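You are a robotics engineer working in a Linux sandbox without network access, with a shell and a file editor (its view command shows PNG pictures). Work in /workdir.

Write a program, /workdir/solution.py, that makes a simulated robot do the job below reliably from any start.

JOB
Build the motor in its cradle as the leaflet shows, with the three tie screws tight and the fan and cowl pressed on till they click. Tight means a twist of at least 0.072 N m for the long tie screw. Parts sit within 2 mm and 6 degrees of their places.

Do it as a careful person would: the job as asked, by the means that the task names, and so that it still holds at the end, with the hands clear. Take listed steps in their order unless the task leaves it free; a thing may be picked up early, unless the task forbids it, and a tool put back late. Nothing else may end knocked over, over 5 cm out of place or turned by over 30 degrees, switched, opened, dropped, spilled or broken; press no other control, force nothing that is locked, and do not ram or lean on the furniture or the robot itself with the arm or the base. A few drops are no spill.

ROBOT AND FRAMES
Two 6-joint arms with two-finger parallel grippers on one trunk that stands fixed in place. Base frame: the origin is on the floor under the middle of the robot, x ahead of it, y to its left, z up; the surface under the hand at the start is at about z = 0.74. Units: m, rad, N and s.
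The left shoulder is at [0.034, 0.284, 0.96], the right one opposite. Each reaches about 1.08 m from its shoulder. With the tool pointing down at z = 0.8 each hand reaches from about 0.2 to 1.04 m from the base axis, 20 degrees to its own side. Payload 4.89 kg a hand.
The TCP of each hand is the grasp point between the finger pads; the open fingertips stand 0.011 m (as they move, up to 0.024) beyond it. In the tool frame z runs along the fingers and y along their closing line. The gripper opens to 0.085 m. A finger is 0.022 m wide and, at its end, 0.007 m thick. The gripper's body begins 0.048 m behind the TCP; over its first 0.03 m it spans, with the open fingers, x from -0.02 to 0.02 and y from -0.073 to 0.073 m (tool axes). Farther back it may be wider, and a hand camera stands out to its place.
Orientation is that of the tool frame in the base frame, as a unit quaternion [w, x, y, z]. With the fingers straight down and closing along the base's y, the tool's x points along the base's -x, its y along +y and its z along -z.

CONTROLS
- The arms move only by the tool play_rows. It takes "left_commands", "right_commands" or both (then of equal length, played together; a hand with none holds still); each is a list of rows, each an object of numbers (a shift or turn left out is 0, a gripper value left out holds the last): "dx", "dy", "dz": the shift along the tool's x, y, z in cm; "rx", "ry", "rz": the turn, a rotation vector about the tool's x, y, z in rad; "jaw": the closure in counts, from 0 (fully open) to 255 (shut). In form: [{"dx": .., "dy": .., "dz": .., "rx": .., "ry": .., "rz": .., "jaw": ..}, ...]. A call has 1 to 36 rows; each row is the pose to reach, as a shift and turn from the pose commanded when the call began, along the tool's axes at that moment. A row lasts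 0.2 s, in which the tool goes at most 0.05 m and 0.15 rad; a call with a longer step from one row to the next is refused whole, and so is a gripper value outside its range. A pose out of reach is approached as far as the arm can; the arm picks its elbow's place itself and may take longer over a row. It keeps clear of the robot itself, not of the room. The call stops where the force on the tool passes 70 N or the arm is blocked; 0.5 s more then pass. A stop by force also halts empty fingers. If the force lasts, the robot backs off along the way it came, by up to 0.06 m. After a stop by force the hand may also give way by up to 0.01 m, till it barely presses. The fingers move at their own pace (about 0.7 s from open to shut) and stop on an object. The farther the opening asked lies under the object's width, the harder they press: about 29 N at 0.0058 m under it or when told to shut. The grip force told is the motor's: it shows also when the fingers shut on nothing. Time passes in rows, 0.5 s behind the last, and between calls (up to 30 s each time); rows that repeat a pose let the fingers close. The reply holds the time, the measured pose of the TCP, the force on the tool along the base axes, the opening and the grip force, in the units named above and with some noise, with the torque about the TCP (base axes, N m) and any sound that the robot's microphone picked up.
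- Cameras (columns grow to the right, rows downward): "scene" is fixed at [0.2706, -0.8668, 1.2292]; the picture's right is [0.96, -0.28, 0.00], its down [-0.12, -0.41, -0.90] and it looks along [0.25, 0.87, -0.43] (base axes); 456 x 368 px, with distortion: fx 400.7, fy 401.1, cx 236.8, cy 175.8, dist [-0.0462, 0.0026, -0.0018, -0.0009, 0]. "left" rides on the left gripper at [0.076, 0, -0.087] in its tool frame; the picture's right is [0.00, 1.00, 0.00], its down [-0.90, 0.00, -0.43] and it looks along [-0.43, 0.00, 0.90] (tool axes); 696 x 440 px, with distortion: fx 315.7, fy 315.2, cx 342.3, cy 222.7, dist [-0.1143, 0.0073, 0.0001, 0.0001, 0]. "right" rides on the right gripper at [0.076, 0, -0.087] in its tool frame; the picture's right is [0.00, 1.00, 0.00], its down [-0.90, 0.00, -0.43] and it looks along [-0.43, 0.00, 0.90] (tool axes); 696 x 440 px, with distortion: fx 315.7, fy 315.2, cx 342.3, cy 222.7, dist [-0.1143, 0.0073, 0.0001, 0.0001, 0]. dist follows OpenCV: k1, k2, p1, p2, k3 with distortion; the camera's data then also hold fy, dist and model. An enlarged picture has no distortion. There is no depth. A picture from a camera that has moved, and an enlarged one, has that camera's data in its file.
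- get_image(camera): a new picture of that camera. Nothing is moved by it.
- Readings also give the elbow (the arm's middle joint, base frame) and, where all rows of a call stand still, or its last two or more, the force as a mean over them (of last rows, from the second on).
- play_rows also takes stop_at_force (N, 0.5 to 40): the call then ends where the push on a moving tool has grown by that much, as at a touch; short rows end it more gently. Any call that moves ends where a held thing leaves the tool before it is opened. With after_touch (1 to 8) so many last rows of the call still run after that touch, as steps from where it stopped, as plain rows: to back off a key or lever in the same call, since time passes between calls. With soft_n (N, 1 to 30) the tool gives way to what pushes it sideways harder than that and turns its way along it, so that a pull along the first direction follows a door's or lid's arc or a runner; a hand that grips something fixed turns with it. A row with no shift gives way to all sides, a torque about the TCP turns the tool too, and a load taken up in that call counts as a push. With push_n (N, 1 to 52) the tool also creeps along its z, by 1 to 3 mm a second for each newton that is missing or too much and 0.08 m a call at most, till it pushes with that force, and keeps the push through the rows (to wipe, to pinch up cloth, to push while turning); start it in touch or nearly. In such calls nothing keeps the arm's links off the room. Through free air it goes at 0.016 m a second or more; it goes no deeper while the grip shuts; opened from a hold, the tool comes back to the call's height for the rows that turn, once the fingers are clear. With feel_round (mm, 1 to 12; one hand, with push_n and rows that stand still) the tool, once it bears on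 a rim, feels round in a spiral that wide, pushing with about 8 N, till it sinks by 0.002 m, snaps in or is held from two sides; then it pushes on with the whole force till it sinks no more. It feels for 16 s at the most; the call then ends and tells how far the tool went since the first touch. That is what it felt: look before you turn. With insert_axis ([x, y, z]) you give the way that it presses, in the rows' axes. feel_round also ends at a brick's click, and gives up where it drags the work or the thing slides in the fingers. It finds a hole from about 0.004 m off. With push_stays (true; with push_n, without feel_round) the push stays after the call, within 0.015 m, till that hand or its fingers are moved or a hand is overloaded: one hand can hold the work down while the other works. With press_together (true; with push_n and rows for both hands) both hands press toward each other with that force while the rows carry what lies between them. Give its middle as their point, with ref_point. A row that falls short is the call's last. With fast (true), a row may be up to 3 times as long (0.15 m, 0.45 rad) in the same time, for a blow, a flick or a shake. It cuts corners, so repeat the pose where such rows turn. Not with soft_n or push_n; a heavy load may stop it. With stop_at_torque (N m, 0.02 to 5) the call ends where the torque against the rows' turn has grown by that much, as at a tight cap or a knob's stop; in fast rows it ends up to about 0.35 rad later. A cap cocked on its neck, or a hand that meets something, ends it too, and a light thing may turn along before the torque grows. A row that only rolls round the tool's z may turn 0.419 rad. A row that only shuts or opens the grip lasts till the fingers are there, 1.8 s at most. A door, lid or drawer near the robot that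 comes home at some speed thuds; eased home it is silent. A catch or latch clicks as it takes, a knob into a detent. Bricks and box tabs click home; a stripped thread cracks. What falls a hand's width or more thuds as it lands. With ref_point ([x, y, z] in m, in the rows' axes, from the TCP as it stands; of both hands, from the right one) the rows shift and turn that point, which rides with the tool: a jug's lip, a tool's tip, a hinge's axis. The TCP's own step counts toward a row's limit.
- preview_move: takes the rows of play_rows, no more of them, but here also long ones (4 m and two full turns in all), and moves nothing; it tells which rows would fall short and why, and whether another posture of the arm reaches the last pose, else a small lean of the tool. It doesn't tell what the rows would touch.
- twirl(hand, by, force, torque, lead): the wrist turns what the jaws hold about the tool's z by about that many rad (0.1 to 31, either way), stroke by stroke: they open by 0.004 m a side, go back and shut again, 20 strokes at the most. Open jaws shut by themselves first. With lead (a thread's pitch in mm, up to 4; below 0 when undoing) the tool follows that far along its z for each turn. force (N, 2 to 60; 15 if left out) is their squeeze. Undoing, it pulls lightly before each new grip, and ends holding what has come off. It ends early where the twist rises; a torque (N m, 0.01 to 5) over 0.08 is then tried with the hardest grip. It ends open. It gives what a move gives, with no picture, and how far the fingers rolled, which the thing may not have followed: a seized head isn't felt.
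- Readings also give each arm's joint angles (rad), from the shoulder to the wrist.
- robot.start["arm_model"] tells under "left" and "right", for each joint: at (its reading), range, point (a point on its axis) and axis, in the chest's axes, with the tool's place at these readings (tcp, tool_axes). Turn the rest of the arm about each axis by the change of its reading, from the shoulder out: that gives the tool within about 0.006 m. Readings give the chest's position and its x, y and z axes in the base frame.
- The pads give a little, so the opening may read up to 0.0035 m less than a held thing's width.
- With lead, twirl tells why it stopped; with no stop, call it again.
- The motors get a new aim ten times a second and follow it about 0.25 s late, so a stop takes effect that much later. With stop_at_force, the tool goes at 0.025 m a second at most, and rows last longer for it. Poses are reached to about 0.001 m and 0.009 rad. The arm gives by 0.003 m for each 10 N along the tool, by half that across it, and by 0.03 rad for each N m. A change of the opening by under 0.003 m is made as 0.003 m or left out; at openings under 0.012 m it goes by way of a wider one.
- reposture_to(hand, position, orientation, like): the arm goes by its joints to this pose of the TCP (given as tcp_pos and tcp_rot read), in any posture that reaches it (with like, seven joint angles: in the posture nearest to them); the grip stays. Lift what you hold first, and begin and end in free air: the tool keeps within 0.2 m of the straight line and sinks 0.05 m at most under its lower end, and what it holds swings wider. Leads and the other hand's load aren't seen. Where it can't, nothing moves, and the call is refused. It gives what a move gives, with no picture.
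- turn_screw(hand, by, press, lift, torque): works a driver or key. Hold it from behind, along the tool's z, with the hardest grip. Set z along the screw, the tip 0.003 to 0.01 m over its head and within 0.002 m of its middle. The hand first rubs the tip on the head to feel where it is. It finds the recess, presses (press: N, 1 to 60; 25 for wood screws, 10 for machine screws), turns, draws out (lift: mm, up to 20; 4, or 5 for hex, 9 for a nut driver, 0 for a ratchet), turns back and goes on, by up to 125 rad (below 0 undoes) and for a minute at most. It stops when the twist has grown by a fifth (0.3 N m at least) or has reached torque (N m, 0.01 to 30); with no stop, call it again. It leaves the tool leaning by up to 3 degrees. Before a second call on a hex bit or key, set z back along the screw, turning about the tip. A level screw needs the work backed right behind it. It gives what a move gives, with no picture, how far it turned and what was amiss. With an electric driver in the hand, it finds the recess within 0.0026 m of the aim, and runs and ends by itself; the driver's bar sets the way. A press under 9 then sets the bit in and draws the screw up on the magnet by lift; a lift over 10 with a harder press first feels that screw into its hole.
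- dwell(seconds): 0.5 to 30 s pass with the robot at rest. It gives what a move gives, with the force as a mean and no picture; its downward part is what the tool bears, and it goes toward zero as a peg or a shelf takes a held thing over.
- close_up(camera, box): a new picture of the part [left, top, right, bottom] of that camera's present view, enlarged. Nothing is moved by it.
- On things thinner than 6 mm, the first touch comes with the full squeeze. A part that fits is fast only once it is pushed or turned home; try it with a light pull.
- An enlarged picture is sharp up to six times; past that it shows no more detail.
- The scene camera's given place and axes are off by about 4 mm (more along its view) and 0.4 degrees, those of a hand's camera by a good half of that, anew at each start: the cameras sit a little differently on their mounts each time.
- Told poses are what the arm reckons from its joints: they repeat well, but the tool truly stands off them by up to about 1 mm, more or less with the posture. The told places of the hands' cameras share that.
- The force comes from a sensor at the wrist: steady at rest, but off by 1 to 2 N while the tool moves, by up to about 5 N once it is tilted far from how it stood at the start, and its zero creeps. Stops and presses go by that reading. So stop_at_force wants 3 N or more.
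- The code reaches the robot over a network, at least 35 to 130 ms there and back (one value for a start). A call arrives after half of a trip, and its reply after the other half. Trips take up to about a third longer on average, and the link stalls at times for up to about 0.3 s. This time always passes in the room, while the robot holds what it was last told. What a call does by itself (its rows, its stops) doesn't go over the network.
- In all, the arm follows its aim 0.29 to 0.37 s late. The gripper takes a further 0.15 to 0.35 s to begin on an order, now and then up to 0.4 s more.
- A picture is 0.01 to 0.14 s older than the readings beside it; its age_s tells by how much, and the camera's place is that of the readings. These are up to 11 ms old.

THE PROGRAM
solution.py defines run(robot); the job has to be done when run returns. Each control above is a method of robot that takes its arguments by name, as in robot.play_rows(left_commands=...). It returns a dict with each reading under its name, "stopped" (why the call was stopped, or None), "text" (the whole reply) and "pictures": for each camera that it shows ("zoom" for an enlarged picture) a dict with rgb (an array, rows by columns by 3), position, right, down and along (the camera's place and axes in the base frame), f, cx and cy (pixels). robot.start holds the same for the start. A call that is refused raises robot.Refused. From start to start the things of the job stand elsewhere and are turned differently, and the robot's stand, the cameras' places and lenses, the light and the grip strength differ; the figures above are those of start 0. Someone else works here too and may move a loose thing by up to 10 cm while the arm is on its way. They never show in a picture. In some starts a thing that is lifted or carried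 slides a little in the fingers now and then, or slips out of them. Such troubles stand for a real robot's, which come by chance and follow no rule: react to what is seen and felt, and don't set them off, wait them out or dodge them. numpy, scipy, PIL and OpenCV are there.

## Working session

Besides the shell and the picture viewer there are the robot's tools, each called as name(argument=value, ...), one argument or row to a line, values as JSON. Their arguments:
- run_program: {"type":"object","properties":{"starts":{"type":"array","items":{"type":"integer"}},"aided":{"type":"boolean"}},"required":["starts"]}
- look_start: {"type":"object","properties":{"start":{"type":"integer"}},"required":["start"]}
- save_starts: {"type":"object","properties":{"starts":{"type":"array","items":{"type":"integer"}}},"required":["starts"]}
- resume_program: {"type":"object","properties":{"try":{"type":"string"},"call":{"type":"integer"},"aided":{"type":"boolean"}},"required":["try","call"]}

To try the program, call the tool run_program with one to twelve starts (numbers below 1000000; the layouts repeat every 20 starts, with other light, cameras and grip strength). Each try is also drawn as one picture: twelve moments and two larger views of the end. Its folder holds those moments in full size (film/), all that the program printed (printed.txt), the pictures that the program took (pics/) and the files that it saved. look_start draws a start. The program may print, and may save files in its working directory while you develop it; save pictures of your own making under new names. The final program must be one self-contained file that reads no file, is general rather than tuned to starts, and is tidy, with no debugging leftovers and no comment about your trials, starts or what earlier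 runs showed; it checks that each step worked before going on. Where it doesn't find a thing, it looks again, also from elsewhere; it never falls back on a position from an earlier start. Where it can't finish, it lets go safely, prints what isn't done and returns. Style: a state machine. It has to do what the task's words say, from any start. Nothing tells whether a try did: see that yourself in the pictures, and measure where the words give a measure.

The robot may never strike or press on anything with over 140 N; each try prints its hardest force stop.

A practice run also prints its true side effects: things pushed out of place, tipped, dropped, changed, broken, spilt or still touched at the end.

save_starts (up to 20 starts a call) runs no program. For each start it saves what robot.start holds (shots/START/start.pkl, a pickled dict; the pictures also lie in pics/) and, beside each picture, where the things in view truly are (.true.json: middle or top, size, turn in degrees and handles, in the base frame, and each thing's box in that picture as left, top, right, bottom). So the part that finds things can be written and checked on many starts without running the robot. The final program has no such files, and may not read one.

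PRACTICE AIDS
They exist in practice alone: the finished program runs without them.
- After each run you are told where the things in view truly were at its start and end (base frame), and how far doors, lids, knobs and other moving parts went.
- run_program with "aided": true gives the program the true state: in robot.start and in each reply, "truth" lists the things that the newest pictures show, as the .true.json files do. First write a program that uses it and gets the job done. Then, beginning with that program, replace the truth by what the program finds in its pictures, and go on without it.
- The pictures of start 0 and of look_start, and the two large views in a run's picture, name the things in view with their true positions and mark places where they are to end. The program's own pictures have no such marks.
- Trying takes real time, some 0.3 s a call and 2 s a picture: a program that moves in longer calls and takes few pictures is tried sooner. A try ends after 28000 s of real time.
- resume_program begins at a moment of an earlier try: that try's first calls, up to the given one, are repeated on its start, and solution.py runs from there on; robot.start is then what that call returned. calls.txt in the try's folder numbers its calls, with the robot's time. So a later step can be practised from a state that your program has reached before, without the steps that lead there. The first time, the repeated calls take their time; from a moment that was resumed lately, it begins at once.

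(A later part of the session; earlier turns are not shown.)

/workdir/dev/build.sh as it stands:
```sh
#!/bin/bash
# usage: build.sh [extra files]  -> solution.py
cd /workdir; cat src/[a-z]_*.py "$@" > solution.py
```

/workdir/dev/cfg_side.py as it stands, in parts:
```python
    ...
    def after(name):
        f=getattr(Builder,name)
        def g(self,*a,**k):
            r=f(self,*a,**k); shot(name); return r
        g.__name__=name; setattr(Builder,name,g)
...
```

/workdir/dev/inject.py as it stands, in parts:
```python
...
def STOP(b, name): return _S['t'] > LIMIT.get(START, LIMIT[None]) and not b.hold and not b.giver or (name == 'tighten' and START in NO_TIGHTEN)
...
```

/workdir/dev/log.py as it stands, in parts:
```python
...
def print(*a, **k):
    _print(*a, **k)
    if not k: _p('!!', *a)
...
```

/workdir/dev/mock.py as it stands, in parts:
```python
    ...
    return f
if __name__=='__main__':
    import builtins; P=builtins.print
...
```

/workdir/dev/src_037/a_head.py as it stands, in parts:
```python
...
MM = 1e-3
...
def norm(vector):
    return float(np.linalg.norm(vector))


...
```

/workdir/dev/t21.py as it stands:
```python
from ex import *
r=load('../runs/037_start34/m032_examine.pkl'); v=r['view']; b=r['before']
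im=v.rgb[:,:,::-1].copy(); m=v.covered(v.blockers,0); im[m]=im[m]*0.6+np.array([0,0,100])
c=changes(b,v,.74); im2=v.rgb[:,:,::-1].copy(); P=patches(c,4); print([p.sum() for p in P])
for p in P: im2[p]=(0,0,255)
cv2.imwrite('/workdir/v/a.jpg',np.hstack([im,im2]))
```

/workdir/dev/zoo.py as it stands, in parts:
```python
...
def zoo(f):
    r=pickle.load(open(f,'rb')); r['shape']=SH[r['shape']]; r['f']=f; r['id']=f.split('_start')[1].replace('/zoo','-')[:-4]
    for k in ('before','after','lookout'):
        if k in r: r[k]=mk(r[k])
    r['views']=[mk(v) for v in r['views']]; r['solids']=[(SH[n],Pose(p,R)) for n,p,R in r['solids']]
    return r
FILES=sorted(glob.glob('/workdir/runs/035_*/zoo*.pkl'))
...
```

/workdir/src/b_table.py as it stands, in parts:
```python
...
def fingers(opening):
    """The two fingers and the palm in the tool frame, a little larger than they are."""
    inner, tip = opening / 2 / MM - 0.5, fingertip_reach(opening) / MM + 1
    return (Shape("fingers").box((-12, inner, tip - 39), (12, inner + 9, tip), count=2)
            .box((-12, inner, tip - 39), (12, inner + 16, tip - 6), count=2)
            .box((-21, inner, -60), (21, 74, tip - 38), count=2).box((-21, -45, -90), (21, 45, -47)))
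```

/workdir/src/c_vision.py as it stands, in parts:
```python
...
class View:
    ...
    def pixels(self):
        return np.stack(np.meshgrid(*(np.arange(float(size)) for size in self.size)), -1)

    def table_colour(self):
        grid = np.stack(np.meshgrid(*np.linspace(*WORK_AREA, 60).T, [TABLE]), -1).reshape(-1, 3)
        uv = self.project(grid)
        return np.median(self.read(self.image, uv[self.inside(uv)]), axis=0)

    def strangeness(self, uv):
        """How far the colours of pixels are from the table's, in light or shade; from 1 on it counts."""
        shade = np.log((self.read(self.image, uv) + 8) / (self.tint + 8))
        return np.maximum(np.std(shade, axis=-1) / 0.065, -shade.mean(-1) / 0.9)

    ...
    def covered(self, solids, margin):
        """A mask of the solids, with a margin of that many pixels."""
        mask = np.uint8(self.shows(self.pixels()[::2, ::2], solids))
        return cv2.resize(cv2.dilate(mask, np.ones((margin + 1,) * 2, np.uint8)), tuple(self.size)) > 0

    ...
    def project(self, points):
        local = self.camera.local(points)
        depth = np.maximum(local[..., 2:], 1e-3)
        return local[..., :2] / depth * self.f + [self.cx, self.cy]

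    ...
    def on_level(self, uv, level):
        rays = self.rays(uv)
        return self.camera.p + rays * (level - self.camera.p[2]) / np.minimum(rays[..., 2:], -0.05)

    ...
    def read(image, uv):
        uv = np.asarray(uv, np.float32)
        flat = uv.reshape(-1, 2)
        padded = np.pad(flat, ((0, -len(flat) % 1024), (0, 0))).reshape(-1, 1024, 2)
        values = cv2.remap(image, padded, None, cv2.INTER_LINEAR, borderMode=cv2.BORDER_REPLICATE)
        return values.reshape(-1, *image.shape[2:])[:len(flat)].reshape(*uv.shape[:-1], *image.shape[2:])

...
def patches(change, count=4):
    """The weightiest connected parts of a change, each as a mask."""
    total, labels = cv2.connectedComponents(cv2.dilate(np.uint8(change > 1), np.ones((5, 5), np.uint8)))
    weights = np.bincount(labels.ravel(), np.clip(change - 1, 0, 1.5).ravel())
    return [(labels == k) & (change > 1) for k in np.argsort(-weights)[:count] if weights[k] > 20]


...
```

View /workdir/v/a.jpg

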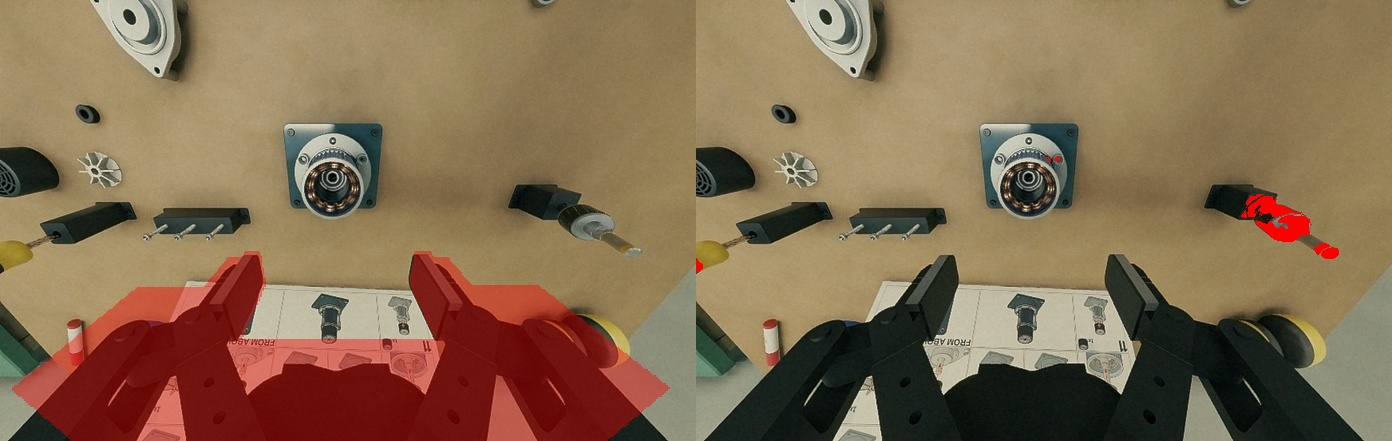

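```bash
cd /workdir; export OMP_NUM_THREADS=1; sed -i 's/\.box((-21, -45, -90), (21, 45, -47))/.box((-20, -45, -90), (20, 45, -50))/' src/b_table.py; cd dev; python3 t21.py; cat > t22.py <<'EOF'
from zoo import *
from multiprocessing import Pool
def old(before, after, table):
    uv, near = after.pixels(), np.ones((3, 3), np.uint8)
    new = np.log(after.image + 30)
    old = np.log(before.read(before.image, before.project(after.on_level(uv, table + 30 * MM))) + 30)
    old += np.median(new - old, axis=(0, 1))
    light = np.maximum(new - cv2.dilate(old, near), cv2.erode(old, near) - new).max(-1)
    change = np.maximum(np.std(new - old, axis=-1) / 0.03, light / 0.12)
    return change * (after.strangeness(uv) > 0.6) * ~after.covered(before.blockers, 12)
def one(f):
    r=zoo(f); t=r.get('truth')
    if not t or 'after' not in r: return ''
    a=r['after']; a.tint=a.table_colour(); c=a.project(np.array(t['centre'])); out='%-8s %-7s'%(r['id'],r['shape'].name.split()[-1][-7:])
    for fn in (old,changes):
        P=patches(fn(r['before'],a,r['table'])); d=[np.linalg.norm(np.argwhere(p)[:,::-1]-c,axis=1).min() for p in P]
        out+=' | %-22s'%' '.join('%d%s'%(p.sum(),'*'*bool(x<20)) for p,x in zip(P,d))
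    return out
if __name__=='__main__': print('\n'.join(o for o in Pool(2).map(one,FILES) if o))
EOF
python3 t22.py
```

```text
[np.int64(1571), np.int64(264), np.int64(68), np.int64(31)]
1001-01  bearing | 544* 310 272 72        | 507* 298 142          
1001-02  stator  | 2581*                  | 2516*                 
1001-03  rotor   | 3024* 628 144 74       | 2964* 605             
1001-04  bearing | 283 67                 | 258 67                
1001-05  shield  | 4138* 73 199 34        | 4063* 68 27           
1001-06  screw   | 401* 127 122 24        | 351* 88               
1001-07  screw   | 221* 208 119           | 155* 142 84           
1001-08  screw   | 379* 83                | 370* 58               
1001-09  wdriver | 2704* 254 203 35       | 2592* 188 159 28      
1001-10  seal    | 120 139 41             | 82                    
1001-11  fan     | 2049* 263 106 174      | 2012*                 
1001-12  cowl    | 2588* 176 116 60       | 2571* 139 99 52       
1002-02  stator  | 3220*                  | 3219*                 
1002-03  rotor   | 3022* 2265 677 27      | 3013* 2063 654 22     
1002-04  bearing | 2771 526*              | 2626 525*             
1002-05  shield  | 3840* 103              | 3812*                 
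1002-06  screw   | 323* 79                | 304* 59               
1002-07  screw   | 648* 134 58 57         | 618* 94 51            
1002-08  screw   | 408* 116 23            | 347* 76               
1002-09  wdriver | 1416* 231 174 100      | 1150* 231 155 93      
1002-10  seal    | 442*                   | 442*                  
1002-11  fan     |                        |                       
1002-12  cowl    | 1987* 31 37            | 1964* 24              
1003-03  rotor   | 1740* 659 79           | 1705* 624             
1003-04  bearing | 515* 122 68            | 513*                  
1003-05  shield  | 4345*                  | 4278*                 
1003-06  screw   | 273* 101 74            | 259* 77               
1003-07  screw   | 152 101 103 90*        | 100 104 75 61*        
1003-08  screw   | 282* 121 75 31         | 163* 87 23* 25        
1003-09  wdriver | 3453* 402 188 26       | 3374* 175 119 26      
1003-10  seal    | 312* 168 56 101        | 295* 46 48 22         
1003-11  fan     | 2004*                  | 1893*                 
1003-12  cowl    | 177                    | 135                   
1004-04  bearing | 511* 78 89             | 486* 71               
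1004-05  shield  | 4280* 59               | 4231* 45              
1004-06  screw   | 308* 122               | 77 68*                
1004-07  screw   | 477 159 124 94         | 407 134 120 63        
1004-08  screw   | 511* 128               | 373* 89               
1004-09  wdriver | 1069* 214 145 56       | 1069* 183 36          
1004-10  seal    | 404* 27 29 72          | 401* 22               
1004-11  fan     | 704* 126 133           | 701* 46 46            
1004-12  cowl    | 3707* 132 89           | 3649*                 
1005-05  shield  | 3213* 99 72            | 3159*                 
1005-06  screw   | 327* 83 105            | 248* 63               
1005-07  screw   | 427* 129 96 129        | 417* 91 46            
1005-08  screw   | 525* 132 79            | 439* 82               
1005-09  wdriver | 5073* 170 91 71        | 5052* 145             
1005-10  seal    | 146* 169 44            | 146* 128              
1006-06  screw   | 137 118* 39            | 104* 96 39            
1006-07  screw   | 308* 125               | 212* 95               
1006-08  screw   | 313* 96                | 313* 69               
1006-09  wdriver | 2269* 212 90 37        | 2093* 196 55          
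1006-10  seal    | 91 25 24               | 88 25 24              
1006-11  fan     | 1858*                  | 1730*                 
1006-12  cowl    | 3326* 43               | 3305* 33              
```

```bash
cd /workdir; export OMP_NUM_THREADS=1; cat dev/cfg.py; dev/build.sh; python3 -m pyflakes solution.py; awk 'length>120{print FILENAME": "FNR": "length}' src/*.py; (cd dev; timeout 500 python3 mock.py nominal 2>&1 | tail -30 | cut -c1-200); dev/build.sh dev/key_table.py dev/log.py dev/inject.py dev/cfg.py
```

```text
PLAN = {}
LIMIT = {None: 2400}
NO_TIGHTEN = []
(1, 4, None) earing  ok grip:lT y0 l-12 set_down grip:lT y0 l0 | c1.5 set_down j0.12 grip 198 
(1, 12, None) cowl  ok grip:rT y0 l0 | c19.0 carry j0.06 grip 139 
(2, 4, None) earing  ok grip:lT y0 l-12 set_down grip:lT y0 l0 | c1.5 set_down j0.16 grip 193 
(3, 1, None) earing  ok grip:lT y0 l0 | c19.0 carry-part j0.08 grip 104 
(3, 4, None) earing  ok grip:lT y0 l-12 set_down grip:lT y0 l0 | c1.5 set_down j0.09 grip 203 
(4, 1, None) earing  ok grip:lT y0 l-12 set_down grip:lT y0 l0 | c1.5 set_down j0.11 grip 170 
(5, 12, None) cowl  ok grip:rT y0 l-12 set_down grip:rT y0 l0 | c10.0 sight j0.18 grip 209 
(6, 1, None) earing  ok grip:lT y0 l0 | c19.0 carry-part j0.03 grip 103 
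(8, 12, None) cowl  ok grip:rT y0 l-12 set_down grip:rT y0 l0 | c10.0 sight j0.16 grip 207 
(9, 1, None) earing  ok grip:lT y0 l0 | c19.0 carry-part j0.03 grip 105 
(13, 4, None) earing  ok grip:lT y0 l-12 set_down grip:lT y0 l0 | c1.5 set_down j0.11 grip 199 
(13, 12, None) cowl  ok grip:rT y0 l0 | c19.0 carry j0.07 grip 141 
(14, 4, None) earing  ok grip:lT y0 l0 | c19.0 carry-part j0.04 grip 130 
(14, 11, None) fan  ok grip:rT y114 l-12 set_down grip:rT y-20 l0 | c2.0 set_down j0.3 grip 199 
(15, 1, None) earing  ok grip:lT y0 l0 | c19.0 carry-part j0.04 grip 105 
(16, 1, None) earing  ok grip:lT y0 l-12 set_down grip:lT y0 l0 | c1.5 set_down j0.12 grip 169 
(17, 1, None) earing  ok grip:lT y0 l-12 set_down grip:lT y0 l0 | c1.5 set_down j0.11 grip 170 
(17, 12, None) cowl  ok grip:rT y0 l0 | c19.2 carry j0.09 grip 140 
python3.13: No module named pyflakes
```

run_program(
  starts=[33,34,35,36,37,38,39,40],
  aided=true,
)

```text
start 33: the program ran to its end; ended at 2026 s after 483 calls; force stops 0; side effects: none; picture: runs/038_start33/film.png
truly, at the start (base frame, m): round motor flange middle [0.36, 0.107, 0.752], turned -74.0 degrees; small sealed bearing middle [0.413, 0.291, 0.744], turned -114.0 degrees; small sealed bearing middle [0.294, 0.362, 0.744], turned -117.0 degrees; finned motor stator middle [0.579, 0.096, 0.773], turned -61.0 degrees; motor rotor middle [0.495, 0.315, 0.81], turned -90.0 degrees; motor end shield middle [0.319, -0.016, 0.759], turned -78.0 degrees; rubber shaft seal middle [0.289, -0.185, 0.744], turned -129.0 degrees; long tie screw middle [0.525, -0.127, 0.776], turned -90.0 degrees; long tie screw middle [0.525, -0.165, 0.776], turned -90.0 degrees; long tie screw middle [0.525, -0.203, 0.776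], turned -90.0 degrees; cooling fan middle [0.355, -0.137, 0.746], turned -73.0 degrees; fan cowl middle [0.326, -0.375, 0.76], turned -104.0 degrees; cross screwdriver middle [0.518, -0.295, 0.845], turned 102.0 degrees; masking tape middle [0.805, -0.335, 0.752], turned -84.0 degrees; leaflet middle [0.762, -0.019, 0.873], turned -97.0 degrees; marker pen middle [0.805, -0.505, 0.749], turned -25.0 degrees
truly, at the end (base frame, m): round motor flange middle [0.455, 0.025, 0.783], turned -90.0 degrees; small sealed bearing middle [0.455, 0.026, 0.791], turned -113.0 degrees; small sealed bearing middle [0.455, 0.026, 0.848], turned -116.0 degrees; finned motor stator middle [0.455, 0.026, 0.814], turned -61.0 degrees; motor rotor middle [0.455, 0.025, 0.82], turned -90.0 degrees; motor end shield middle [0.461, 0.026, 0.845], turned -91.0 degrees; rubber shaft seal middle [0.289, -0.185, 0.744], turned -129.0 degrees; long tie screw middle [0.493, 0.025, 0.823], turned -88.0 degrees; long tie screw middle [0.436, -0.008, 0.823], turned -14.0 degrees; long tie screw middle [0.436, 0.058, 0.823], turned -60.0 degrees; cooling fan middle [0.355, -0.137, 0.746], turned -73.0 degrees; fan cowl middle [0.326, -0.375, 0.76], turned -104.0 degrees; cross screwdriver middle [0.514, -0.298, 0.845], turned 153.0 degrees
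the tie screw doesn't go in; trying again
the screwdriver didn't get the screw tight; trying again
the screwdriver didn't get the screw tight; trying again
the screwdriver didn't get the screw tight; trying again
the screwdriver didn't get the screw tight; trying again
the screwdriver didn't get the screw tight; trying again
the screwdriver didn't get the screw tight; trying again
the screwdriver didn't get the screw tight; trying again
the screwdriver didn't get the screw tight; trying again
the screwdriver didn't get the screw tight; trying again
the screwdriver didn't get the screw tight; trying again
the screwdriver didn't get the screw tight; trying again
the screwdriver didn't get the screw tight; trying again
the screwdriver didn't get the screw tight; trying again
the screwdriver didn't get the screw tight; trying again
Stopped: the screwdriver didn't get the screw tight. Not done: screwdriver, seal, fan, cowl
calls 483 t 2025.5 todo ['screwdriver', 'seal', 'fan', 'cowl']

start 34: the program ran to its end; ended at 1459 s after 479 calls; force stops 0; side effects: none; picture: runs/038_start34/film.png
truly, at the start (base frame, m): round motor flange middle [0.307, 0.149, 0.752], turned -81.0 degrees; small sealed bearing middle [0.409, 0.26, 0.744], turned -109.0 degrees; small sealed bearing middle [0.296, 0.306, 0.744], turned -53.0 degrees; finned motor stator middle [0.552, 0.161, 0.773], turned -96.0 degrees; motor rotor middle [0.495, 0.315, 0.81], turned -90.0 degrees; motor end shield middle [0.318, -0.161, 0.759], turned -86.0 degrees; rubber shaft seal middle [0.389, -0.273, 0.744], turned -92.0 degrees; long tie screw middle [0.525, -0.127, 0.776], turned -90.0 degrees; long tie screw middle [0.525, -0.165, 0.776], turned -90.0 degrees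; long tie screw middle [0.525, -0.203, 0.776], turned -90.0 degrees; cooling fan middle [0.456, -0.289, 0.746], turned -88.0 degrees; fan cowl middle [0.455, -0.384, 0.76], turned -78.0 degrees; cross screwdriver middle [0.518, -0.295, 0.845], turned 101.0 degrees; ear defenders middle [0.805, 0.475, 0.781], turned -75.0 degrees; leaflet middle [0.755, -0.026, 0.873], turned -93.0 degrees; masking tape middle [0.805, -0.335, 0.752], turned -84.0 degrees
truly, at the end (base frame, m): round motor flange middle [0.455, 0.025, 0.783], turned -90.0 degrees; small sealed bearing middle [0.455, 0.025, 0.848], turned -110.0 degrees; finned motor stator middle [0.455, 0.025, 0.814], turned -96.0 degrees; motor rotor middle [0.455, 0.025, 0.82], turned -90.0 degrees; motor end shield middle [0.461, 0.025, 0.845], turned -91.0 degrees; rubber shaft seal middle [0.455, 0.025, 0.868], turned -68.0 degrees; long tie screw middle [0.493, 0.025, 0.823], turned -99.0 degrees; long tie screw middle [0.436, 0.058, 0.823], turned 81.0 degrees; long tie screw middle [0.436, -0.008, 0.823], turned -3.0 degrees; cooling fan middle [0.455, 0.025, 0.88], turned -90.0 degrees; fan cowl middle [0.455, 0.025, 0.873], turned -90.0 degrees; cross screwdriver middle [0.518, -0.295, 0.845], turned 112.0 degrees
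The motor is built.
calls 479 t 1459.0 todo []

start 35: the program ran to its end; ended at 1437 s after 466 calls; force stops 0; side effects: none; picture: runs/038_start35/film.png
truly, at the start (base frame, m): round motor flange middle [0.328, 0.173, 0.752], turned -117.0 degrees; small sealed bearing middle [0.315, 0.359, 0.744], turned -83.0 degrees; small sealed bearing middle [0.43, 0.377, 0.744], turned -95.0 degrees; finned motor stator middle [0.608, 0.175, 0.773], turned -112.0 degrees; motor rotor middle [0.495, 0.315, 0.81], turned -90.0 degrees; motor end shield middle [0.31, -0.021, 0.759], turned -119.0 degrees; rubber shaft seal middle [0.399, -0.205, 0.744], turned -68.0 degrees; long tie screw middle [0.525, -0.127, 0.776], turned -90.0 degrees; long tie screw middle [0.525, -0.165, 0.776], turned -90.0 degrees; long tie screw middle [0.525, -0.203, 0.776], turned -90.0 degrees; cooling fan middle [0.374, -0.136, 0.746], turned -72.0 degrees; fan cowl middle [0.363, -0.36, 0.76], turned -110.0 degrees; cross screwdriver middle [0.518, -0.295, 0.845], turned 101.0 degrees; leaflet middle [0.793, 0.071, 0.873], turned -83.0 degrees; ear defenders middle [0.805, 0.475, 0.781], turned -75.0 degrees; masking tape middle [0.805, -0.335, 0.752], turned -84.0 degrees
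truly, at the end (base frame, m): round motor flange middle [0.455, 0.025, 0.783], turned -90.0 degrees; small sealed bearing middle [0.455, 0.025, 0.791], turned -83.0 degrees; small sealed bearing middle [0.455, 0.025, 0.848], turned -99.0 degrees; finned motor stator middle [0.455, 0.025, 0.814], turned -112.0 degrees; motor rotor middle [0.455, 0.025, 0.82], turned -90.0 degrees; motor end shield middle [0.461, 0.025, 0.845], turned -90.0 degrees; rubber shaft seal middle [0.455, 0.025, 0.868], turned -52.0 degrees; long tie screw middle [0.436, 0.058, 0.823], turned -30.0 degrees; long tie screw middle [0.436, -0.008, 0.823], turned 18.0 degrees; long tie screw middle [0.493, 0.025, 0.823], turned -68.0 degrees; cooling fan middle [0.455, 0.025, 0.88], turned -90.0 degrees; fan cowl middle [0.455, 0.025, 0.873], turned -90.0 degrees; cross screwdriver middle [0.518, -0.295, 0.845], turned 107.0 degrees
The motor is built.
calls 466 t 1436.5 todo []

start 36: the program ran to its end; ended at 1594 s after 519 calls; force stops 0; side effects: none; picture: runs/038_start36/film.png
truly, at the start (base frame, m): round motor flange middle [0.358, 0.219, 0.752], turned -102.0 degrees; small sealed bearing middle [0.302, 0.347, 0.744], turned -87.0 degrees; small sealed bearing middle [0.409, 0.31, 0.744], turned -122.0 degrees; finned motor stator middle [0.552, 0.131, 0.773], turned -68.0 degrees; motor rotor middle [0.495, 0.315, 0.81], turned -90.0 degrees; motor end shield middle [0.433, -0.113, 0.759], turned -64.0 degrees; rubber shaft seal middle [0.398, -0.219, 0.744], turned -69.0 degrees; long tie screw middle [0.525, -0.127, 0.776], turned -90.0 degrees; long tie screw middle [0.525, -0.165, 0.776], turned -90.0 degrees; long tie screw middle [0.525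, -0.203, 0.776], turned -90.0 degrees; cooling fan middle [0.42, -0.278, 0.746], turned -111.0 degrees; fan cowl middle [0.333, -0.34, 0.76], turned -106.0 degrees; cross screwdriver middle [0.518, -0.295, 0.845], turned 101.0 degrees; leaflet middle [0.735, 0.115, 0.873], turned -98.0 degrees; ear defenders middle [0.805, 0.475, 0.781], turned -75.0 degrees; masking tape middle [0.805, -0.335, 0.752], turned -84.0 degrees
truly, at the end (base frame, m): round motor flange middle [0.455, 0.025, 0.783], turned -90.0 degrees; small sealed bearing middle [0.455, 0.025, 0.848], turned -124.0 degrees; finned motor stator middle [0.455, 0.025, 0.814], turned -69.0 degrees; motor rotor middle [0.455, 0.025, 0.82], turned -91.0 degrees; motor end shield middle [0.461, 0.025, 0.845], turned -91.0 degrees; rubber shaft seal middle [0.455, 0.025, 0.868], turned -44.0 degrees; long tie screw middle [0.493, 0.025, 0.823], turned -103.0 degrees; long tie screw middle [0.436, 0.058, 0.823], turned -15.0 degrees; long tie screw middle [0.436, -0.008, 0.823], turned 32.0 degrees; cooling fan middle [0.455, 0.025, 0.88], turned -135.0 degrees; fan cowl middle [0.455, 0.025, 0.873], turned -90.0 degrees; cross screwdriver middle [0.518, -0.295, 0.845], turned 116.0 degrees
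the screwdriver sits askew in the fingers; trying again
the screwdriver didn't get the screw tight; trying again
the fan isn't where it was; trying again
The motor is built.
calls 519 t 1593.5 todo []

start 37: the program ran to its end; ended at 1560 s after 508 calls; force stops 0; side effects: none; picture: runs/038_start37/film.png
truly, at the start (base frame, m): round motor flange middle [0.448, 0.189, 0.752], turned -74.0 degrees; small sealed bearing middle [0.273, 0.337, 0.744], turned -74.0 degrees; small sealed bearing middle [0.417, 0.337, 0.744], turned -118.0 degrees; finned motor stator middle [0.602, 0.139, 0.773], turned -62.0 degrees; motor rotor middle [0.495, 0.315, 0.81], turned -90.0 degrees; motor end shield middle [0.38, -0.048, 0.759], turned -106.0 degrees; rubber shaft seal middle [0.359, -0.234, 0.744], turned -121.0 degrees; long tie screw middle [0.525, -0.127, 0.776], turned -90.0 degrees; long tie screw middle [0.525, -0.165, 0.776], turned -90.0 degrees; long tie screw middle [0.525, -0.203, 0.776], turned -90.0 degrees; cooling fan middle [0.439, -0.154, 0.746], turned -100.0 degrees; fan cowl middle [0.332, -0.368, 0.76], turned -75.0 degrees; cross screwdriver middle [0.518, -0.295, 0.845], turned 101.0 degrees; leaflet middle [0.771, 0.078, 0.873], turned -87.0 degrees; ear defenders middle [0.805, 0.475, 0.781], turned -75.0 degrees; masking tape middle [0.805, -0.335, 0.752], turned -84.0 degrees
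truly, at the end (base frame, m): round motor flange middle [0.455, 0.025, 0.783], turned -90.0 degrees; small sealed bearing middle [0.455, 0.025, 0.848], turned -120.0 degrees; finned motor stator middle [0.455, 0.025, 0.814], turned -63.0 degrees; motor rotor middle [0.455, 0.025, 0.82], turned -90.0 degrees; motor end shield middle [0.461, 0.025, 0.845], turned -91.0 degrees; long tie screw middle [0.493, 0.025, 0.823], turned -107.0 degrees; long tie screw middle [0.436, -0.008, 0.823], turned 34.0 degrees; long tie screw middle [0.436, 0.058, 0.823], turned -13.0 degrees; cooling fan middle [0.455, 0.025, 0.88], turned -90.0 degrees; fan cowl middle [0.455, 0.025, 0.873], turned -90.0 degrees; cross screwdriver middle [0.518, -0.295, 0.845], turned 111.0 degrees
the screwdriver didn't get the screw tight; trying again
the screwdriver sits askew in the fingers; trying again
The motor is built.
calls 508 t 1559.9 todo []

start 38: the program ran to its end; ended at 1426 s after 441 calls; force stops 0; side effects: none; picture: runs/038_start38/film.png
truly, at the start (base frame, m): round motor flange middle [0.337, 0.144, 0.752], turned -57.0 degrees; small sealed bearing middle [0.421, 0.343, 0.744], turned -54.0 degrees; small sealed bearing middle [0.47, 0.403, 0.744], turned -114.0 degrees; finned motor stator middle [0.482, 0.152, 0.773], turned -107.0 degrees; motor rotor middle [0.495, 0.315, 0.81], turned -90.0 degrees; motor end shield middle [0.393, -0.095, 0.759], turned -85.0 degrees; rubber shaft seal middle [0.331, -0.287, 0.744], turned -76.0 degrees; long tie screw middle [0.525, -0.127, 0.776], turned -90.0 degrees; long tie screw middle [0.525, -0.165, 0.776], turned -90.0 degrees; long tie screw middle [0.525, -0.203, 0.776], turned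 -90.0 degrees; cooling fan middle [0.42, -0.239, 0.746], turned -85.0 degrees; fan cowl middle [0.399, -0.374, 0.76], turned -100.0 degrees; cross screwdriver middle [0.518, -0.295, 0.845], turned 101.0 degrees; leaflet middle [0.744, 0.034, 0.873], turned -71.0 degrees; masking tape middle [0.805, -0.335, 0.752], turned -84.0 degrees
truly, at the end (base frame, m): round motor flange middle [0.455, 0.025, 0.783], turned -90.0 degrees; small sealed bearing middle [0.455, 0.025, 0.791], turned -79.0 degrees; small sealed bearing middle [0.455, 0.025, 0.848], turned -113.0 degrees; finned motor stator middle [0.455, 0.025, 0.814], turned -107.0 degrees; motor rotor middle [0.455, 0.025, 0.82], turned -89.0 degrees; motor end shield middle [0.461, 0.026, 0.845], turned -91.0 degrees; rubber shaft seal middle [0.455, 0.025, 0.868], turned -83.0 degrees; long tie screw middle [0.436, 0.058, 0.823], turned -10.0 degrees; long tie screw middle [0.436, -0.008, 0.823], turned 23.0 degrees; long tie screw middle [0.493, 0.025, 0.823], turned -77.0 degrees; cooling fan middle [0.455, 0.025, 0.88], turned -90.0 degrees; fan cowl middle [0.455, 0.026, 0.873], turned -90.0 degrees; cross screwdriver middle [0.518, -0.295, 0.845], turned 113.0 degrees
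the bearing isn't where it was; trying again
The motor is built.
calls 441 t 1425.5 todo []

start 39: the program ran to its end; ended at 1439 s after 436 calls; force stops 0; side effects: none; picture: runs/038_start39/film.png
truly, at the start (base frame, m): round motor flange middle [0.344, 0.174, 0.752], turned -112.0 degrees; small sealed bearing middle [0.353, 0.298, 0.744], turned -68.0 degrees; small sealed bearing middle [0.46, 0.253, 0.744], turned -80.0 degrees; finned motor stator middle [0.619, 0.121, 0.773], turned -108.0 degrees; motor rotor middle [0.495, 0.315, 0.81], turned -90.0 degrees; motor end shield middle [0.338, -0.161, 0.759], turned -82.0 degrees; rubber shaft seal middle [0.427, -0.108, 0.744], turned -108.0 degrees; long tie screw middle [0.525, -0.127, 0.776], turned -90.0 degrees; long tie screw middle [0.525, -0.165, 0.776], turned -90.0 degrees; long tie screw middle [0.525, -0.203, 0.776], turned -90.0 degrees; cooling fan middle [0.434, -0.243, 0.746], turned -124.0 degrees; fan cowl middle [0.332, -0.302, 0.76], turned -89.0 degrees; cross screwdriver middle [0.518, -0.295, 0.845], turned 101.0 degrees; ear defenders middle [0.805, 0.475, 0.781], turned -75.0 degrees; leaflet middle [0.798, 0.025, 0.873], turned -95.0 degrees; masking tape middle [0.805, -0.335, 0.752], turned -84.0 degrees
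truly, at the end (base frame, m): round motor flange middle [0.455, 0.025, 0.783], turned -90.0 degrees; small sealed bearing middle [0.455, 0.025, 0.848], turned -109.0 degrees; finned motor stator middle [0.455, 0.025, 0.814], turned -108.0 degrees; motor rotor middle [0.455, 0.025, 0.82], turned -90.0 degrees; motor end shield middle [0.461, 0.025, 0.845], turned -91.0 degrees; rubber shaft seal middle [0.455, 0.025, 0.868], turned -107.0 degrees; long tie screw middle [0.436, 0.058, 0.823], turned -18.0 degrees; long tie screw middle [0.436, -0.008, 0.823], turned 23.0 degrees; long tie screw middle [0.493, 0.025, 0.823], turned 28.0 degrees; cooling fan middle [0.455, 0.025, 0.88], turned -135.0 degrees; fan cowl middle [0.455, 0.025, 0.873], turned -90.0 degrees; cross screwdriver middle [0.518, -0.295, 0.845], turned 114.0 degrees
The motor is built.
calls 436 t 1438.9 todo []

start 40: the program ran to its end; ended at 1772 s after 447 calls; force stops 0; side effects: none; picture: runs/038_start40/film.png
truly, at the start (base frame, m): round motor flange middle [0.356, 0.097, 0.752], turned -95.0 degrees; small sealed bearing middle [0.336, 0.321, 0.744], turned -122.0 degrees; small sealed bearing middle [0.413, 0.394, 0.744], turned -104.0 degrees; finned motor stator middle [0.567, 0.148, 0.773], turned -80.0 degrees; motor rotor middle [0.495, 0.315, 0.81], turned -90.0 degrees; motor end shield middle [0.358, -0.033, 0.759], turned -105.0 degrees; rubber shaft seal middle [0.423, -0.267, 0.744], turned -88.0 degrees; long tie screw middle [0.525, -0.127, 0.776], turned -90.0 degrees; long tie screw middle [0.525, -0.165, 0.776], turned -90.0 degrees; long tie screw middle [0.525, -0.203, 0.776], turned -90.0 degrees; cooling fan middle [0.38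, -0.164, 0.746], turned -120.0 degrees; fan cowl middle [0.362, -0.362, 0.76], turned -114.0 degrees; cross screwdriver middle [0.518, -0.295, 0.845], turned 101.0 degrees; leaflet middle [0.784, 0.002, 0.873], turned -85.0 degrees; ear defenders middle [0.805, 0.475, 0.781], turned -75.0 degrees
truly, at the end (base frame, m): round motor flange middle [0.455, 0.025, 0.783], turned -90.0 degrees; small sealed bearing middle [0.455, 0.025, 0.848], turned -104.0 degrees; finned motor stator middle [0.455, 0.025, 0.814], turned -81.0 degrees; motor rotor middle [0.455, 0.025, 0.82], turned -90.0 degrees; motor end shield middle [0.461, 0.025, 0.845], turned -91.0 degrees; rubber shaft seal middle [0.423, -0.267, 0.744], turned -88.0 degrees; long tie screw middle [0.493, 0.025, 0.823], turned -62.0 degrees; long tie screw middle [0.436, -0.008, 0.823], turned -29.0 degrees; long tie screw middle [0.436, 0.058, 0.823], turned -93.0 degrees; cooling fan middle [0.38, -0.164, 0.746], turned -120.0 degrees; fan cowl middle [0.362, -0.362, 0.76], turned -114.0 degrees; cross screwdriver middle [0.513, -0.297, 0.845], turned -167.0 degrees
the screwdriver didn't get the screw tight; trying again
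the screwdriver didn't get the screw tight; trying again
the screwdriver didn't get the screw tight; trying again
the screwdriver didn't get the screw tight; trying again
the screwdriver didn't get the screw tight; trying again
the screwdriver didn't get the screw tight; trying again
the screwdriver didn't get the screw tight; trying again
the screwdriver didn't get the screw tight; trying again
the screwdriver didn't get the screw tight; trying again
the screwdriver didn't get the screw tight; trying again
the screwdriver didn't get the screw tight; trying again
the screwdriver didn't get the screw tight; trying again
the screwdriver didn't get the screw tight; trying again
the screwdriver didn't get the screw tight; trying again
Stopped: the screwdriver didn't get the screw tight. Not done: screwdriver, seal, fan, cowl
calls 447 t 1771.6 todo ['screwdriver', 'seal', 'fan', 'cowl']
```

```bash
cd /workdir; cat > dev/dl.sh <<'EOF'
#!/bin/bash
awk '/== choose screwdriver/{on=1} /== choose seal/{on=0} on' /workdir/runs/$1/log.txt | grep -E "turn_screw|stop_at_force|hold \[|!!|truth shield|== grip${2:+|$2}" | uniq | sed -e 's/stopped in row \([0-9]*\) .*the force on the tool changed.*/STOP/' -e 's/ M\[[^]]*\]//' -e "s/turn_screw n0 {[^}]*}/TS/" -e "s/play_rows n[0-9]* {[^}]*}/touch/" -e 's/ F\[[^]]*\]//' -e 's/ t[0-9]* r / /' -e 's/stopped: //' -e 's/the screwdriver //; s/; trying again//' | awk '/hold/{if($0==last)next; last=$0} {print}' | cut -c1-170
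EOF
chmod +x dev/dl.sh; dev/dl.sh 038_start33 | head -64; echo; dev/dl.sh 038_start40 | head -56
```

```text
== grip screwdriver  (call 303, t 561)
  #305 touch -> (517.2 -297.8 174.8) h7.2 lean(-0.6 0.2) w44.5 g0 
    hold [ -0.7    0.85 172.27] (0.3 0.0)
    hold [ -1.69   0.38 171.22] (0.8 0.2)
  #311 touch -> (490.6 25.7 290.7) h-0.0 lean(0.2 -0.1) w29.5 g37 STOP
  #313 TS -> (491.9 25.7 293.5) h-91.1 lean(0.0 0.2) w29.5 g37 turned: 12.811
  #314 TS -> (492.1 25.4 291.5) h-71.4 lean(-0.2 -0.1) w29.5 g37 turned: 15.83
    hold [ -1.04   0.8  170.64] (0.7 -0.0)
  #319 touch -> (433.6 57.9 290.7) h-0.0 lean(0.3 -0.1) w29.5 g37 STOP
  #321 TS -> (433.9 56.4 293.8) h-94.8 lean(0.0 0.3) w29.5 g37 turned: 11.222
  #322 TS -> (433.9 56.8 292.2) h-75.3 lean(0.0 0.0) w29.5 g37 turned: 15.83
    hold [ -0.66   1.11 170.17] (0.6 -0.0)
  #327 touch -> (435.0 -7.6 289.6) h0.1 lean(0.1 -0.2) w29.5 g36 STOP
  #329 TS -> (434.5 -8.0 293.4) h-98.6 lean(-0.2 -0.1) w29.5 g37 turned: 8.221
  #330 TS -> (433.9 -9.3 291.6) h-78.7 lean(-0.2 -0.0) w29.5 g37 turned: 15.83
  #331 TS -> (435.2 -8.0 286.8) h-46.4 lean(-0.1 -0.5) w29.5 g37 turned: 5.899
    hold [  0.58   1.26 169.76] (0.2 -0.2)
  #336 touch -> (491.6 24.3 286.9) h0.2 lean(0.6 0.0) w29.5 g36 STOP
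  #338 TS -> (492.2 24.2 284.9) h-48.7 lean(0.2 -0.2) w29.5 g36 turned: 5.428 | the twist has grown
    hold [  0.45   0.55 169.6 ] (0.4 0.0)
  #343 touch -> (434.4 58.5 286.7) h0.2 lean(0.7 -0.3) w29.5 g37 STOP
  #345 TS -> (434.6 58.3 284.9) h80.6 lean(0.3 0.3) w29.5 g38 turned: 5.096 | the twist has grown
    hold [  0.05   0.91 169.28] (0.5 -0.0)
  #350 touch -> (436.0 -7.9 286.1) h0.1 lean(0.0 -0.1) w29.5 g36 STOP
  #352 TS -> (435.7 -7.2 284.7) h123.1 lean(-0.3 0.2) w29.5 g36 turned: 2.548 | the twist has grown
    hold [  0.18   1.05 168.12] (0.8 -0.0)
  #358 touch -> (493.2 25.0 285.7) h0.3 lean(0.0 -0.2) w29.5 g37 STOP
  #360 TS -> (493.5 25.0 284.9) h30.5 lean(-0.0 0.1) w29.5 g37 turned: 0.035 | the twist has grown
!! didn't get the screw tight
    hold [  0.06   0.31 167.62] (0.9 0.1)
  #366 touch -> (435.3 58.8 285.8) h0.5 lean(0.5 -0.5) w29.5 g37 STOP
  #368 TS -> (434.8 60.4 284.6) h71.0 lean(0.5 -0.5) w29.5 g36 turned: 0.035 | the twist has grown
!! didn't get the screw tight
    hold [ -0.26   0.28 167.37] (1.0 0.2)
  #373 touch -> (434.4 -6.9 286.0) h0.5 lean(0.6 -0.2) w29.5 g37 STOP
  #375 TS -> (434.6 -6.1 284.9) h21.7 lean(0.6 -0.5) w29.5 g37 turned: 0.035 | the twist has grown
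!! didn't get the screw tight
    hold [ -0.02   0.37 167.39] (0.9 0.1)
  #381 touch -> (492.1 25.0 285.7) h0.5 lean(0.3 -0.1) w29.5 g37 STOP
  #383 TS -> (490.3 26.9 285.0) h19.2 lean(1.2 -0.5) w29.5 g36 turned: 0.035 | the twist has grown
!! didn't get the screw tight
    hold [  0.05   0.2  167.11] (1.0 0.2)
  #390 touch -> (435.2 59.8 287.8) h0.3 lean(-0.2 -0.2) w29.5 g37 STOP
  #392 TS -> (430.8 59.0 292.9) h-100.4 lean(-0.3 -0.5) w29.5 g37 turned: 0.524
  #393 TS -> (433.1 58.3 284.6) h-31.3 lean(1.1 -0.4) w29.5 g37 turned: 3.508 | the twist has grown
!! didn't get the screw tight
    hold [ -0.44   0.21 166.88] (1.2 0.3)
  #400 touch -> (432.9 -6.7 287.7) h0.2 lean(0.3 0.0) w29.5 g37 STOP
  #402 TS -> (433.8 -7.8 284.7) h16.1 lean(0.9 0.0) w29.5 g37 turned: 0.559 | the twist has grown
!! didn't get the screw tight
    hold [  0.1    0.59 166.99] (0.9 0.1)
  #407 touch -> (492.3 25.5 287.6) h0.3 lean(-0.1 -0.0) w29.5 g37 STOP
  #409 TS -> (493.0 26.8 284.8) h10.8 lean(0.5 -0.8) w29.5 g36 turned: 0.035 | the twist has grown
!! didn't get the screw tight
    hold [  0.74   0.56 166.57] (0.9 0.1)
  #414 touch -> (435.2 57.9 287.7) h0.6 lean(-0.0 0.1) w29.5 g37 STOP
  #416 TS -> (432.9 58.3 284.7) h-42.3 lean(1.4 -0.8) w29.5 g37 turned: 0.855 | the twist has grown
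!! didn't get the screw tight
    hold [  0.92   0.68 166.38] (0.8 0.1)
  #422 touch -> (435.0 -7.8 287.7) h0.1 lean(0.1 0.1) w29.5 g37 STOP
  #424 TS -> (435.4 -6.3 284.5) h3.3 lean(0.8 -0.4) w29.5 g37 turned: 0.035 | the twist has grown
!! didn't get the screw tight
    hold [  1.71   0.73 166.45] (0.6 0.0)
  #430 touch -> (494.1 25.5 285.5) h0.5 lean(0.3 -0.3) w29.5 g37 STOP

== grip screwdriver  (call 271, t 477)
  #273 touch -> (518.5 -299.2 174.8) h5.2 lean(-0.6 -0.1) w43.5 g0 
    hold [  0.25   0.04 172.67] (-0.0 0.0)
    hold [ -0.93  -0.09 171.36] (0.5 -0.0)
  #281 touch -> (493.6 23.8 291.3) h-0.0 lean(-0.1 0.0) w29.7 g36 STOP
  #283 TS -> (492.5 24.4 294.1) h-101.4 lean(-0.2 -0.1) w29.7 g36 turned: 11.624
  #284 TS -> (491.8 24.8 292.6) h-82.0 lean(-0.1 -0.5) w29.7 g36 turned: 17.506
    hold [ -0.47  -0.11 170.83] (0.5 0.0)
  #291 touch -> (435.7 57.2 291.4) h0.1 lean(0.5 0.0) w29.7 g36 STOP
  #293 TS -> (435.0 56.5 293.6) h-85.1 lean(0.0 -0.2) w29.7 g36 turned: 12.881
  #294 TS -> (434.8 56.3 292.3) h-65.3 lean(0.3 -0.6) w29.7 g36 turned: 15.917
    hold [  0.49  -0.2  170.47] (0.0 0.1)
  #299 touch -> (437.9 -8.8 289.8) h-0.0 lean(0.1 0.0) w29.7 g36 STOP
  #301 TS -> (435.7 -8.6 293.9) h-98.8 lean(-0.4 -0.9) w29.7 g36 turned: 8.255
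  #302 TS -> (435.3 -9.3 292.5) h-79.3 lean(0.0 -1.2) w29.7 g36 turned: 15.917
  #303 TS -> (435.8 -8.4 287.4) h-38.8 lean(0.9 -1.2) w29.7 g36 turned: 5.812
    hold [  2.89  -0.23 169.77] (-0.4 0.0)
  #308 touch -> (496.6 24.0 286.0) h0.0 lean(0.1 0.1) w29.7 g36 STOP
  #310 TS -> (493.3 24.1 285.3) h129.9 lean(-1.0 1.5) w29.7 g36 turned: 4.014 | the twist has grown
    hold [  2.52  -0.21 169.07] (-0.2 0.1)
  #315 touch -> (439.7 57.7 287.5) h-0.2 lean(0.3 -0.2) w29.7 g35 STOP
  #317 TS -> (436.4 57.3 285.4) h74.7 lean(0.5 1.7) w29.7 g36 turned: 6.912 | the twist has grown
    hold [  3.36  -0.75 169.41] (-0.6 0.3)
  #322 touch -> (439.2 -7.1 286.5) h0.2 lean(0.6 -0.5) w29.7 g36 STOP
  #324 TS -> (435.7 -8.5 285.2) h123.5 lean(-0.8 1.7) w29.7 g36 turned: 2.094 | the twist has grown
    hold [  3.72  -0.29 169.01] (-0.5 0.2)
  #329 touch -> (498.2 25.0 286.1) h0.1 lean(0.1 -0.1) w29.7 g36 STOP
  #331 TS -> (493.7 24.0 285.2) h27.5 lean(1.5 1.0) w29.7 g35 turned: 0.052 | the twist has grown
    hold [  3.33  -0.69 168.75] (-0.4 0.2)
  #336 touch -> (441.3 57.7 287.1) h0.3 lean(-0.2 0.2) w29.7 g36 STOP
  #338 TS -> (435.5 57.3 285.4) h56.6 lean(1.4 1.8) w29.7 g36 turned: 0.052 | the twist has grown
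!! didn't get the screw tight
    hold [  3.5   -0.52 168.25] (-0.4 0.3)
  #343 touch -> (440.3 -7.1 286.1) h-0.2 lean(0.3 -0.3) w29.7 g36 STOP
  #345 TS -> (435.7 -7.3 285.1) h22.1 lean(1.9 0.6) w29.7 g36 turned: 0.052 | the twist has grown
!! didn't get the screw tight
    hold [  3.51  -0.82 168.26] (-0.4 0.3)
  #350 touch -> (441.0 58.6 286.2) h0.1 lean(0.3 -0.2) w29.7 g36 STOP
  #352 TS -> (437.4 59.1 285.3) h47.9 lean(1.0 0.9) w29.7 g36 turned: 0.052 | the twist has grown
!! didn't get the screw tight
    hold [  4.12  -0.58 168.12] (-0.4 0.3)
  #358 touch -> (441.2 -8.0 286.0) h0.1 lean(0.0 0.0) w29.7 g36 STOP
  #360 TS -> (435.0 -5.5 285.2) h9.9 lean(2.3 -0.4) w29.7 g36 turned: 0.052 | the twist has grown
!! didn't get the screw tight
    hold [  4.34  -1.03 168.24] (-0.6 0.3)
  #365 touch -> (441.1 58.5 286.0) h0.1 lean(0.3 -0.2) w29.7 g36 STOP
  #367 TS -> (434.7 59.7 285.2) h37.9 lean(2.1 0.9) w29.7 g35 turned: 0.07 | the twist has grown
!! didn't get the screw tight
    hold [  4.67  -0.86 168.14] (-0.5 0.4)
  #372 touch -> (442.0 -6.9 286.0) h0.1 lean(0.0 -0.3) w29.7 g36 STOP
  #374 TS -> (435.8 -6.8 285.3) h91.3 lean(-0.1 1.7) w29.7 g36 turned: 0.0 | the twist has grown
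!! didn't get the screw tight
    hold [  4.25  -0.4  168.11] (-0.6 0.2)
  #380 touch -> (441.8 58.4 286.1) h0.1 lean(0.3 -0.1) w29.7 g36 STOP
  #382 TS -> (436.4 58.6 285.2) h27.2 lean(1.9 0.8) w29.7 g36 turned: 0.052 | the twist has grown
!! didn't get the screw tight
```

```bash
cd /workdir; dev/dl.sh 038_start36 | sed -n 3,70p | grep -v "touch" | cut -c1-110; echo; dev/dl.sh 038_start37 | sed -n 3,70p | grep -v touch | cut -c1-110; grep -h "truth screw (436 5" runs/038_start33/log.txt | tail -8
```

```text
    hold [  0.3   -0.   172.61] (0.0 -0.0)
    hold [ -0.31  -0.82 172.13] (0.3 0.1)
  #299 TS -> (492.3 24.6 294.4) h-93.7 lean(-0.2 -0.2) w29.3 g40 turned: 10.018
  #300 TS -> (492.7 25.2 289.9) h-73.9 lean(-0.2 -0.6) w29.3 g40 turned: 15.865
    hold [ -0.06  -0.53 167.9 ] (0.6 0.0)
  #308 TS -> (434.7 58.2 291.3) h-93.9 lean(0.1 -0.4) w29.3 g39 turned: 11.572
  #309 TS -> (434.5 56.9 286.1) h-82.1 lean(0.2 -0.3) w29.3 g40 turned: 6.353 | the bit has found no recess
    hold [  1.01  -0.31 166.54] (-0.5 0.1)
  #316 TS -> (434.2 -7.9 283.7) h-93.6 lean(0.1 -0.7) w29.3 g40 turned: 11.24
  #317 TS -> (434.7 -8.6 277.9) h-73.5 lean(0.2 -1.0) w28.8 g40 turned: 15.882
!! sits askew in the fingers
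    hold [  2.66   0.18 159.97] (-1.1 -0.1)
    hold [  0.71  -0.25 158.46] (-0.5 -0.0)
== grip screwdriver  (call 340, t 923)
    hold [  0.35  -0.25 172.24] (-0.1 0.0)
    hold [ -1.08   0.77 171.37] (0.5 -0.3)
  #350 TS -> (491.2 25.3 291.1) h-96.8 lean(-0.0 -0.2) w29.3 g40 turned: 10.193
  #351 TS -> (492.7 25.6 285.0) h16.6 lean(0.3 -0.3) w29.3 g40 turned: 0.838 | the twist has grown
    hold [ -1.03   0.04 170.86] (0.5 -0.2)
  #358 TS -> (434.8 58.2 291.7) h-96.5 lean(0.1 -0.2) w29.3 g40 turned: 11.764
  #359 TS -> (434.0 58.3 284.8) h18.3 lean(0.6 -0.2) w29.3 g40 turned: 2.478 | the twist has grown
    hold [ -0.86   0.41 170.63] (0.6 -0.2)
  #366 TS -> (435.2 -7.8 285.9) h-100.8 lean(-0.1 -0.1) w29.3 g40 turned: 2.269 | the bit has found no recess
!! didn't get the screw tight
    hold [ -1.21  -0.58 164.44] (0.6 0.0)
  #373 TS -> (492.1 25.9 278.0) h3.2 lean(0.4 -0.4) w29.3 g40 turned: 0.035 | the twist has grown
    hold [ -0.87  -0.66 164.48] (0.3 0.0)
  #380 TS -> (437.2 59.8 278.2) h8.9 lean(-0.2 -0.6) w29.3 g40 turned: 0.035 | the twist has grown
    hold [ -0.79  -0.38 163.96] (0.4 0.0)
  #387 TS -> (435.6 -9.0 278.3) h-36.9 lean(0.1 0.3) w29.3 g40 turned: 1.606 | the twist has grown
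    hold [ -1.19  -0.69 163.59] (0.6 0.1)
  #394 TS -> (491.7 24.3 278.1) h-3.2 lean(0.7 0.2) w29.3 g40 turned: 0.838 | the twist has grown
    hold [ -0.09  -0.35 163.45] (0.2 -0.1)
  #402 TS -> (436.2 59.2 278.1) h85.7 lean(-0.1 0.1) w29.3 g40 turned: 0.035 | the twist has grown
    hold [ -0.01  -0.49 163.33] (0.3 0.1)
  #409 TS -> (436.1 -7.4 278.2) h41.9 lean(0.2 0.2) w29.3 g40 turned: 0.035 | the twist has grown
    hold [  0.43  -0.64 163.51] (0.1 0.1)

    hold [ -0.43   0.58 172.34] (0.2 -0.0)
    hold [ -1.48  -0.35 171.63] (0.8 0.3)
  #295 TS -> (491.6 25.3 293.6) h-102.8 lean(0.2 0.1) w29.6 g29 turned: 11.275
  #296 TS -> (491.7 24.3 291.6) h-83.2 lean(0.1 0.1) w29.6 g29 turned: 17.488
    hold [  0.12   0.35 170.89] (0.3 -0.1)
  #303 TS -> (435.9 57.9 293.4) h-92.6 lean(-0.3 -0.2) w29.6 g29 turned: 11.1
  #304 TS -> (435.2 57.2 291.9) h-72.8 lean(-0.2 -0.5) w29.6 g29 turned: 15.935
    hold [  1.14   0.81 170.21] (-0.1 -0.1)
  #312 TS -> (435.2 -9.8 293.5) h-94.5 lean(-0.2 -0.5) w29.6 g29 turned: 10.036
  #313 TS -> (434.8 -8.9 291.7) h-74.5 lean(0.1 -1.2) w29.6 g29 turned: 15.935
    hold [  3.21   0.73 169.92] (-0.8 -0.1)
  #320 TS -> (491.7 24.3 284.5) h-84.4 lean(0.2 -1.1) w29.6 g28 turned: 6.615 | the twist has grown
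    hold [  3.39   0.14 168.92] (-0.6 0.0)
  #327 TS -> (434.5 59.8 287.8) h68.6 lean(0.6 1.1) w29.6 g29 turned: 0.0 | the bit has found no recess
!! didn't get the screw tight
    hold [  3.54   0.02 168.57] (-0.5 0.2)
  #334 TS -> (433.9 -8.5 284.2) h-45.4 lean(1.7 -1.2) w29.6 g29 turned: 7.295 | the twist has grown
    hold [  4.44   0.02 168.74] (-0.8 0.1)
  #342 TS -> (494.5 25.7 284.4) h76.4 lean(-0.1 1.4) w29.6 g29 turned: 0.052 | the twist has grown
    hold [  4.8    0.2  169.11] (-1.2 0.1)
  #349 TS -> (436.3 57.2 284.4) h-8.5 lean(1.8 -0.0) w29.6 g29 turned: 1.623 | the twist has grown
    hold [  5.02  -0.59 169.19] (-1.1 0.2)
  #356 TS -> (436.2 -7.5 282.5) h24.7 lean(1.6 0.7) w29.2 g29 turned: 0.052 | the twist has grown
    hold [  5.29  -0.22 168.69] (-1.6 0.3)
  #363 TS -> (492.6 27.9 282.4) h62.8 lean(1.1 1.1) w29.2 g29 turned: 0.052 | the twist has grown
!! sits askew in the fingers
    hold [  7.19  -0.06 168.27] (-2.1 0.2)
    hold [  6.84  -0.02 168.54] (-2.2 0.1)
== grip screwdriver  (call 384, t 1310)
    hold [  0.48   0.39 172.14] (0.0 0.0)
    hold [ -0.25   0.41 171.32] (0.4 0.0)
  #394 TS -> (436.7 58.7 285.4) h78.6 lean(-0.0 -0.2) w29.6 g29 turned: 0.07 | the twist has grown
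    hold [  0.05   0.19 170.83] (0.5 0.1)
     truth screw (436 58 86) yaw -102.0 tilt 0
     truth screw (436 58 84) yaw 98.0 tilt 0
     truth screw (436 58 83) yaw -10.0 tilt 0
     truth screw (436 58 83) yaw -23.0 tilt 0
     truth screw (436 58 83) yaw -36.0 tilt 0
     truth screw (436 58 83) yaw -44.0 tilt 0
     truth screw (436 58 83) yaw -54.0 tilt 0
     truth screw (436 58 83) yaw -60.0 tilt 0
```

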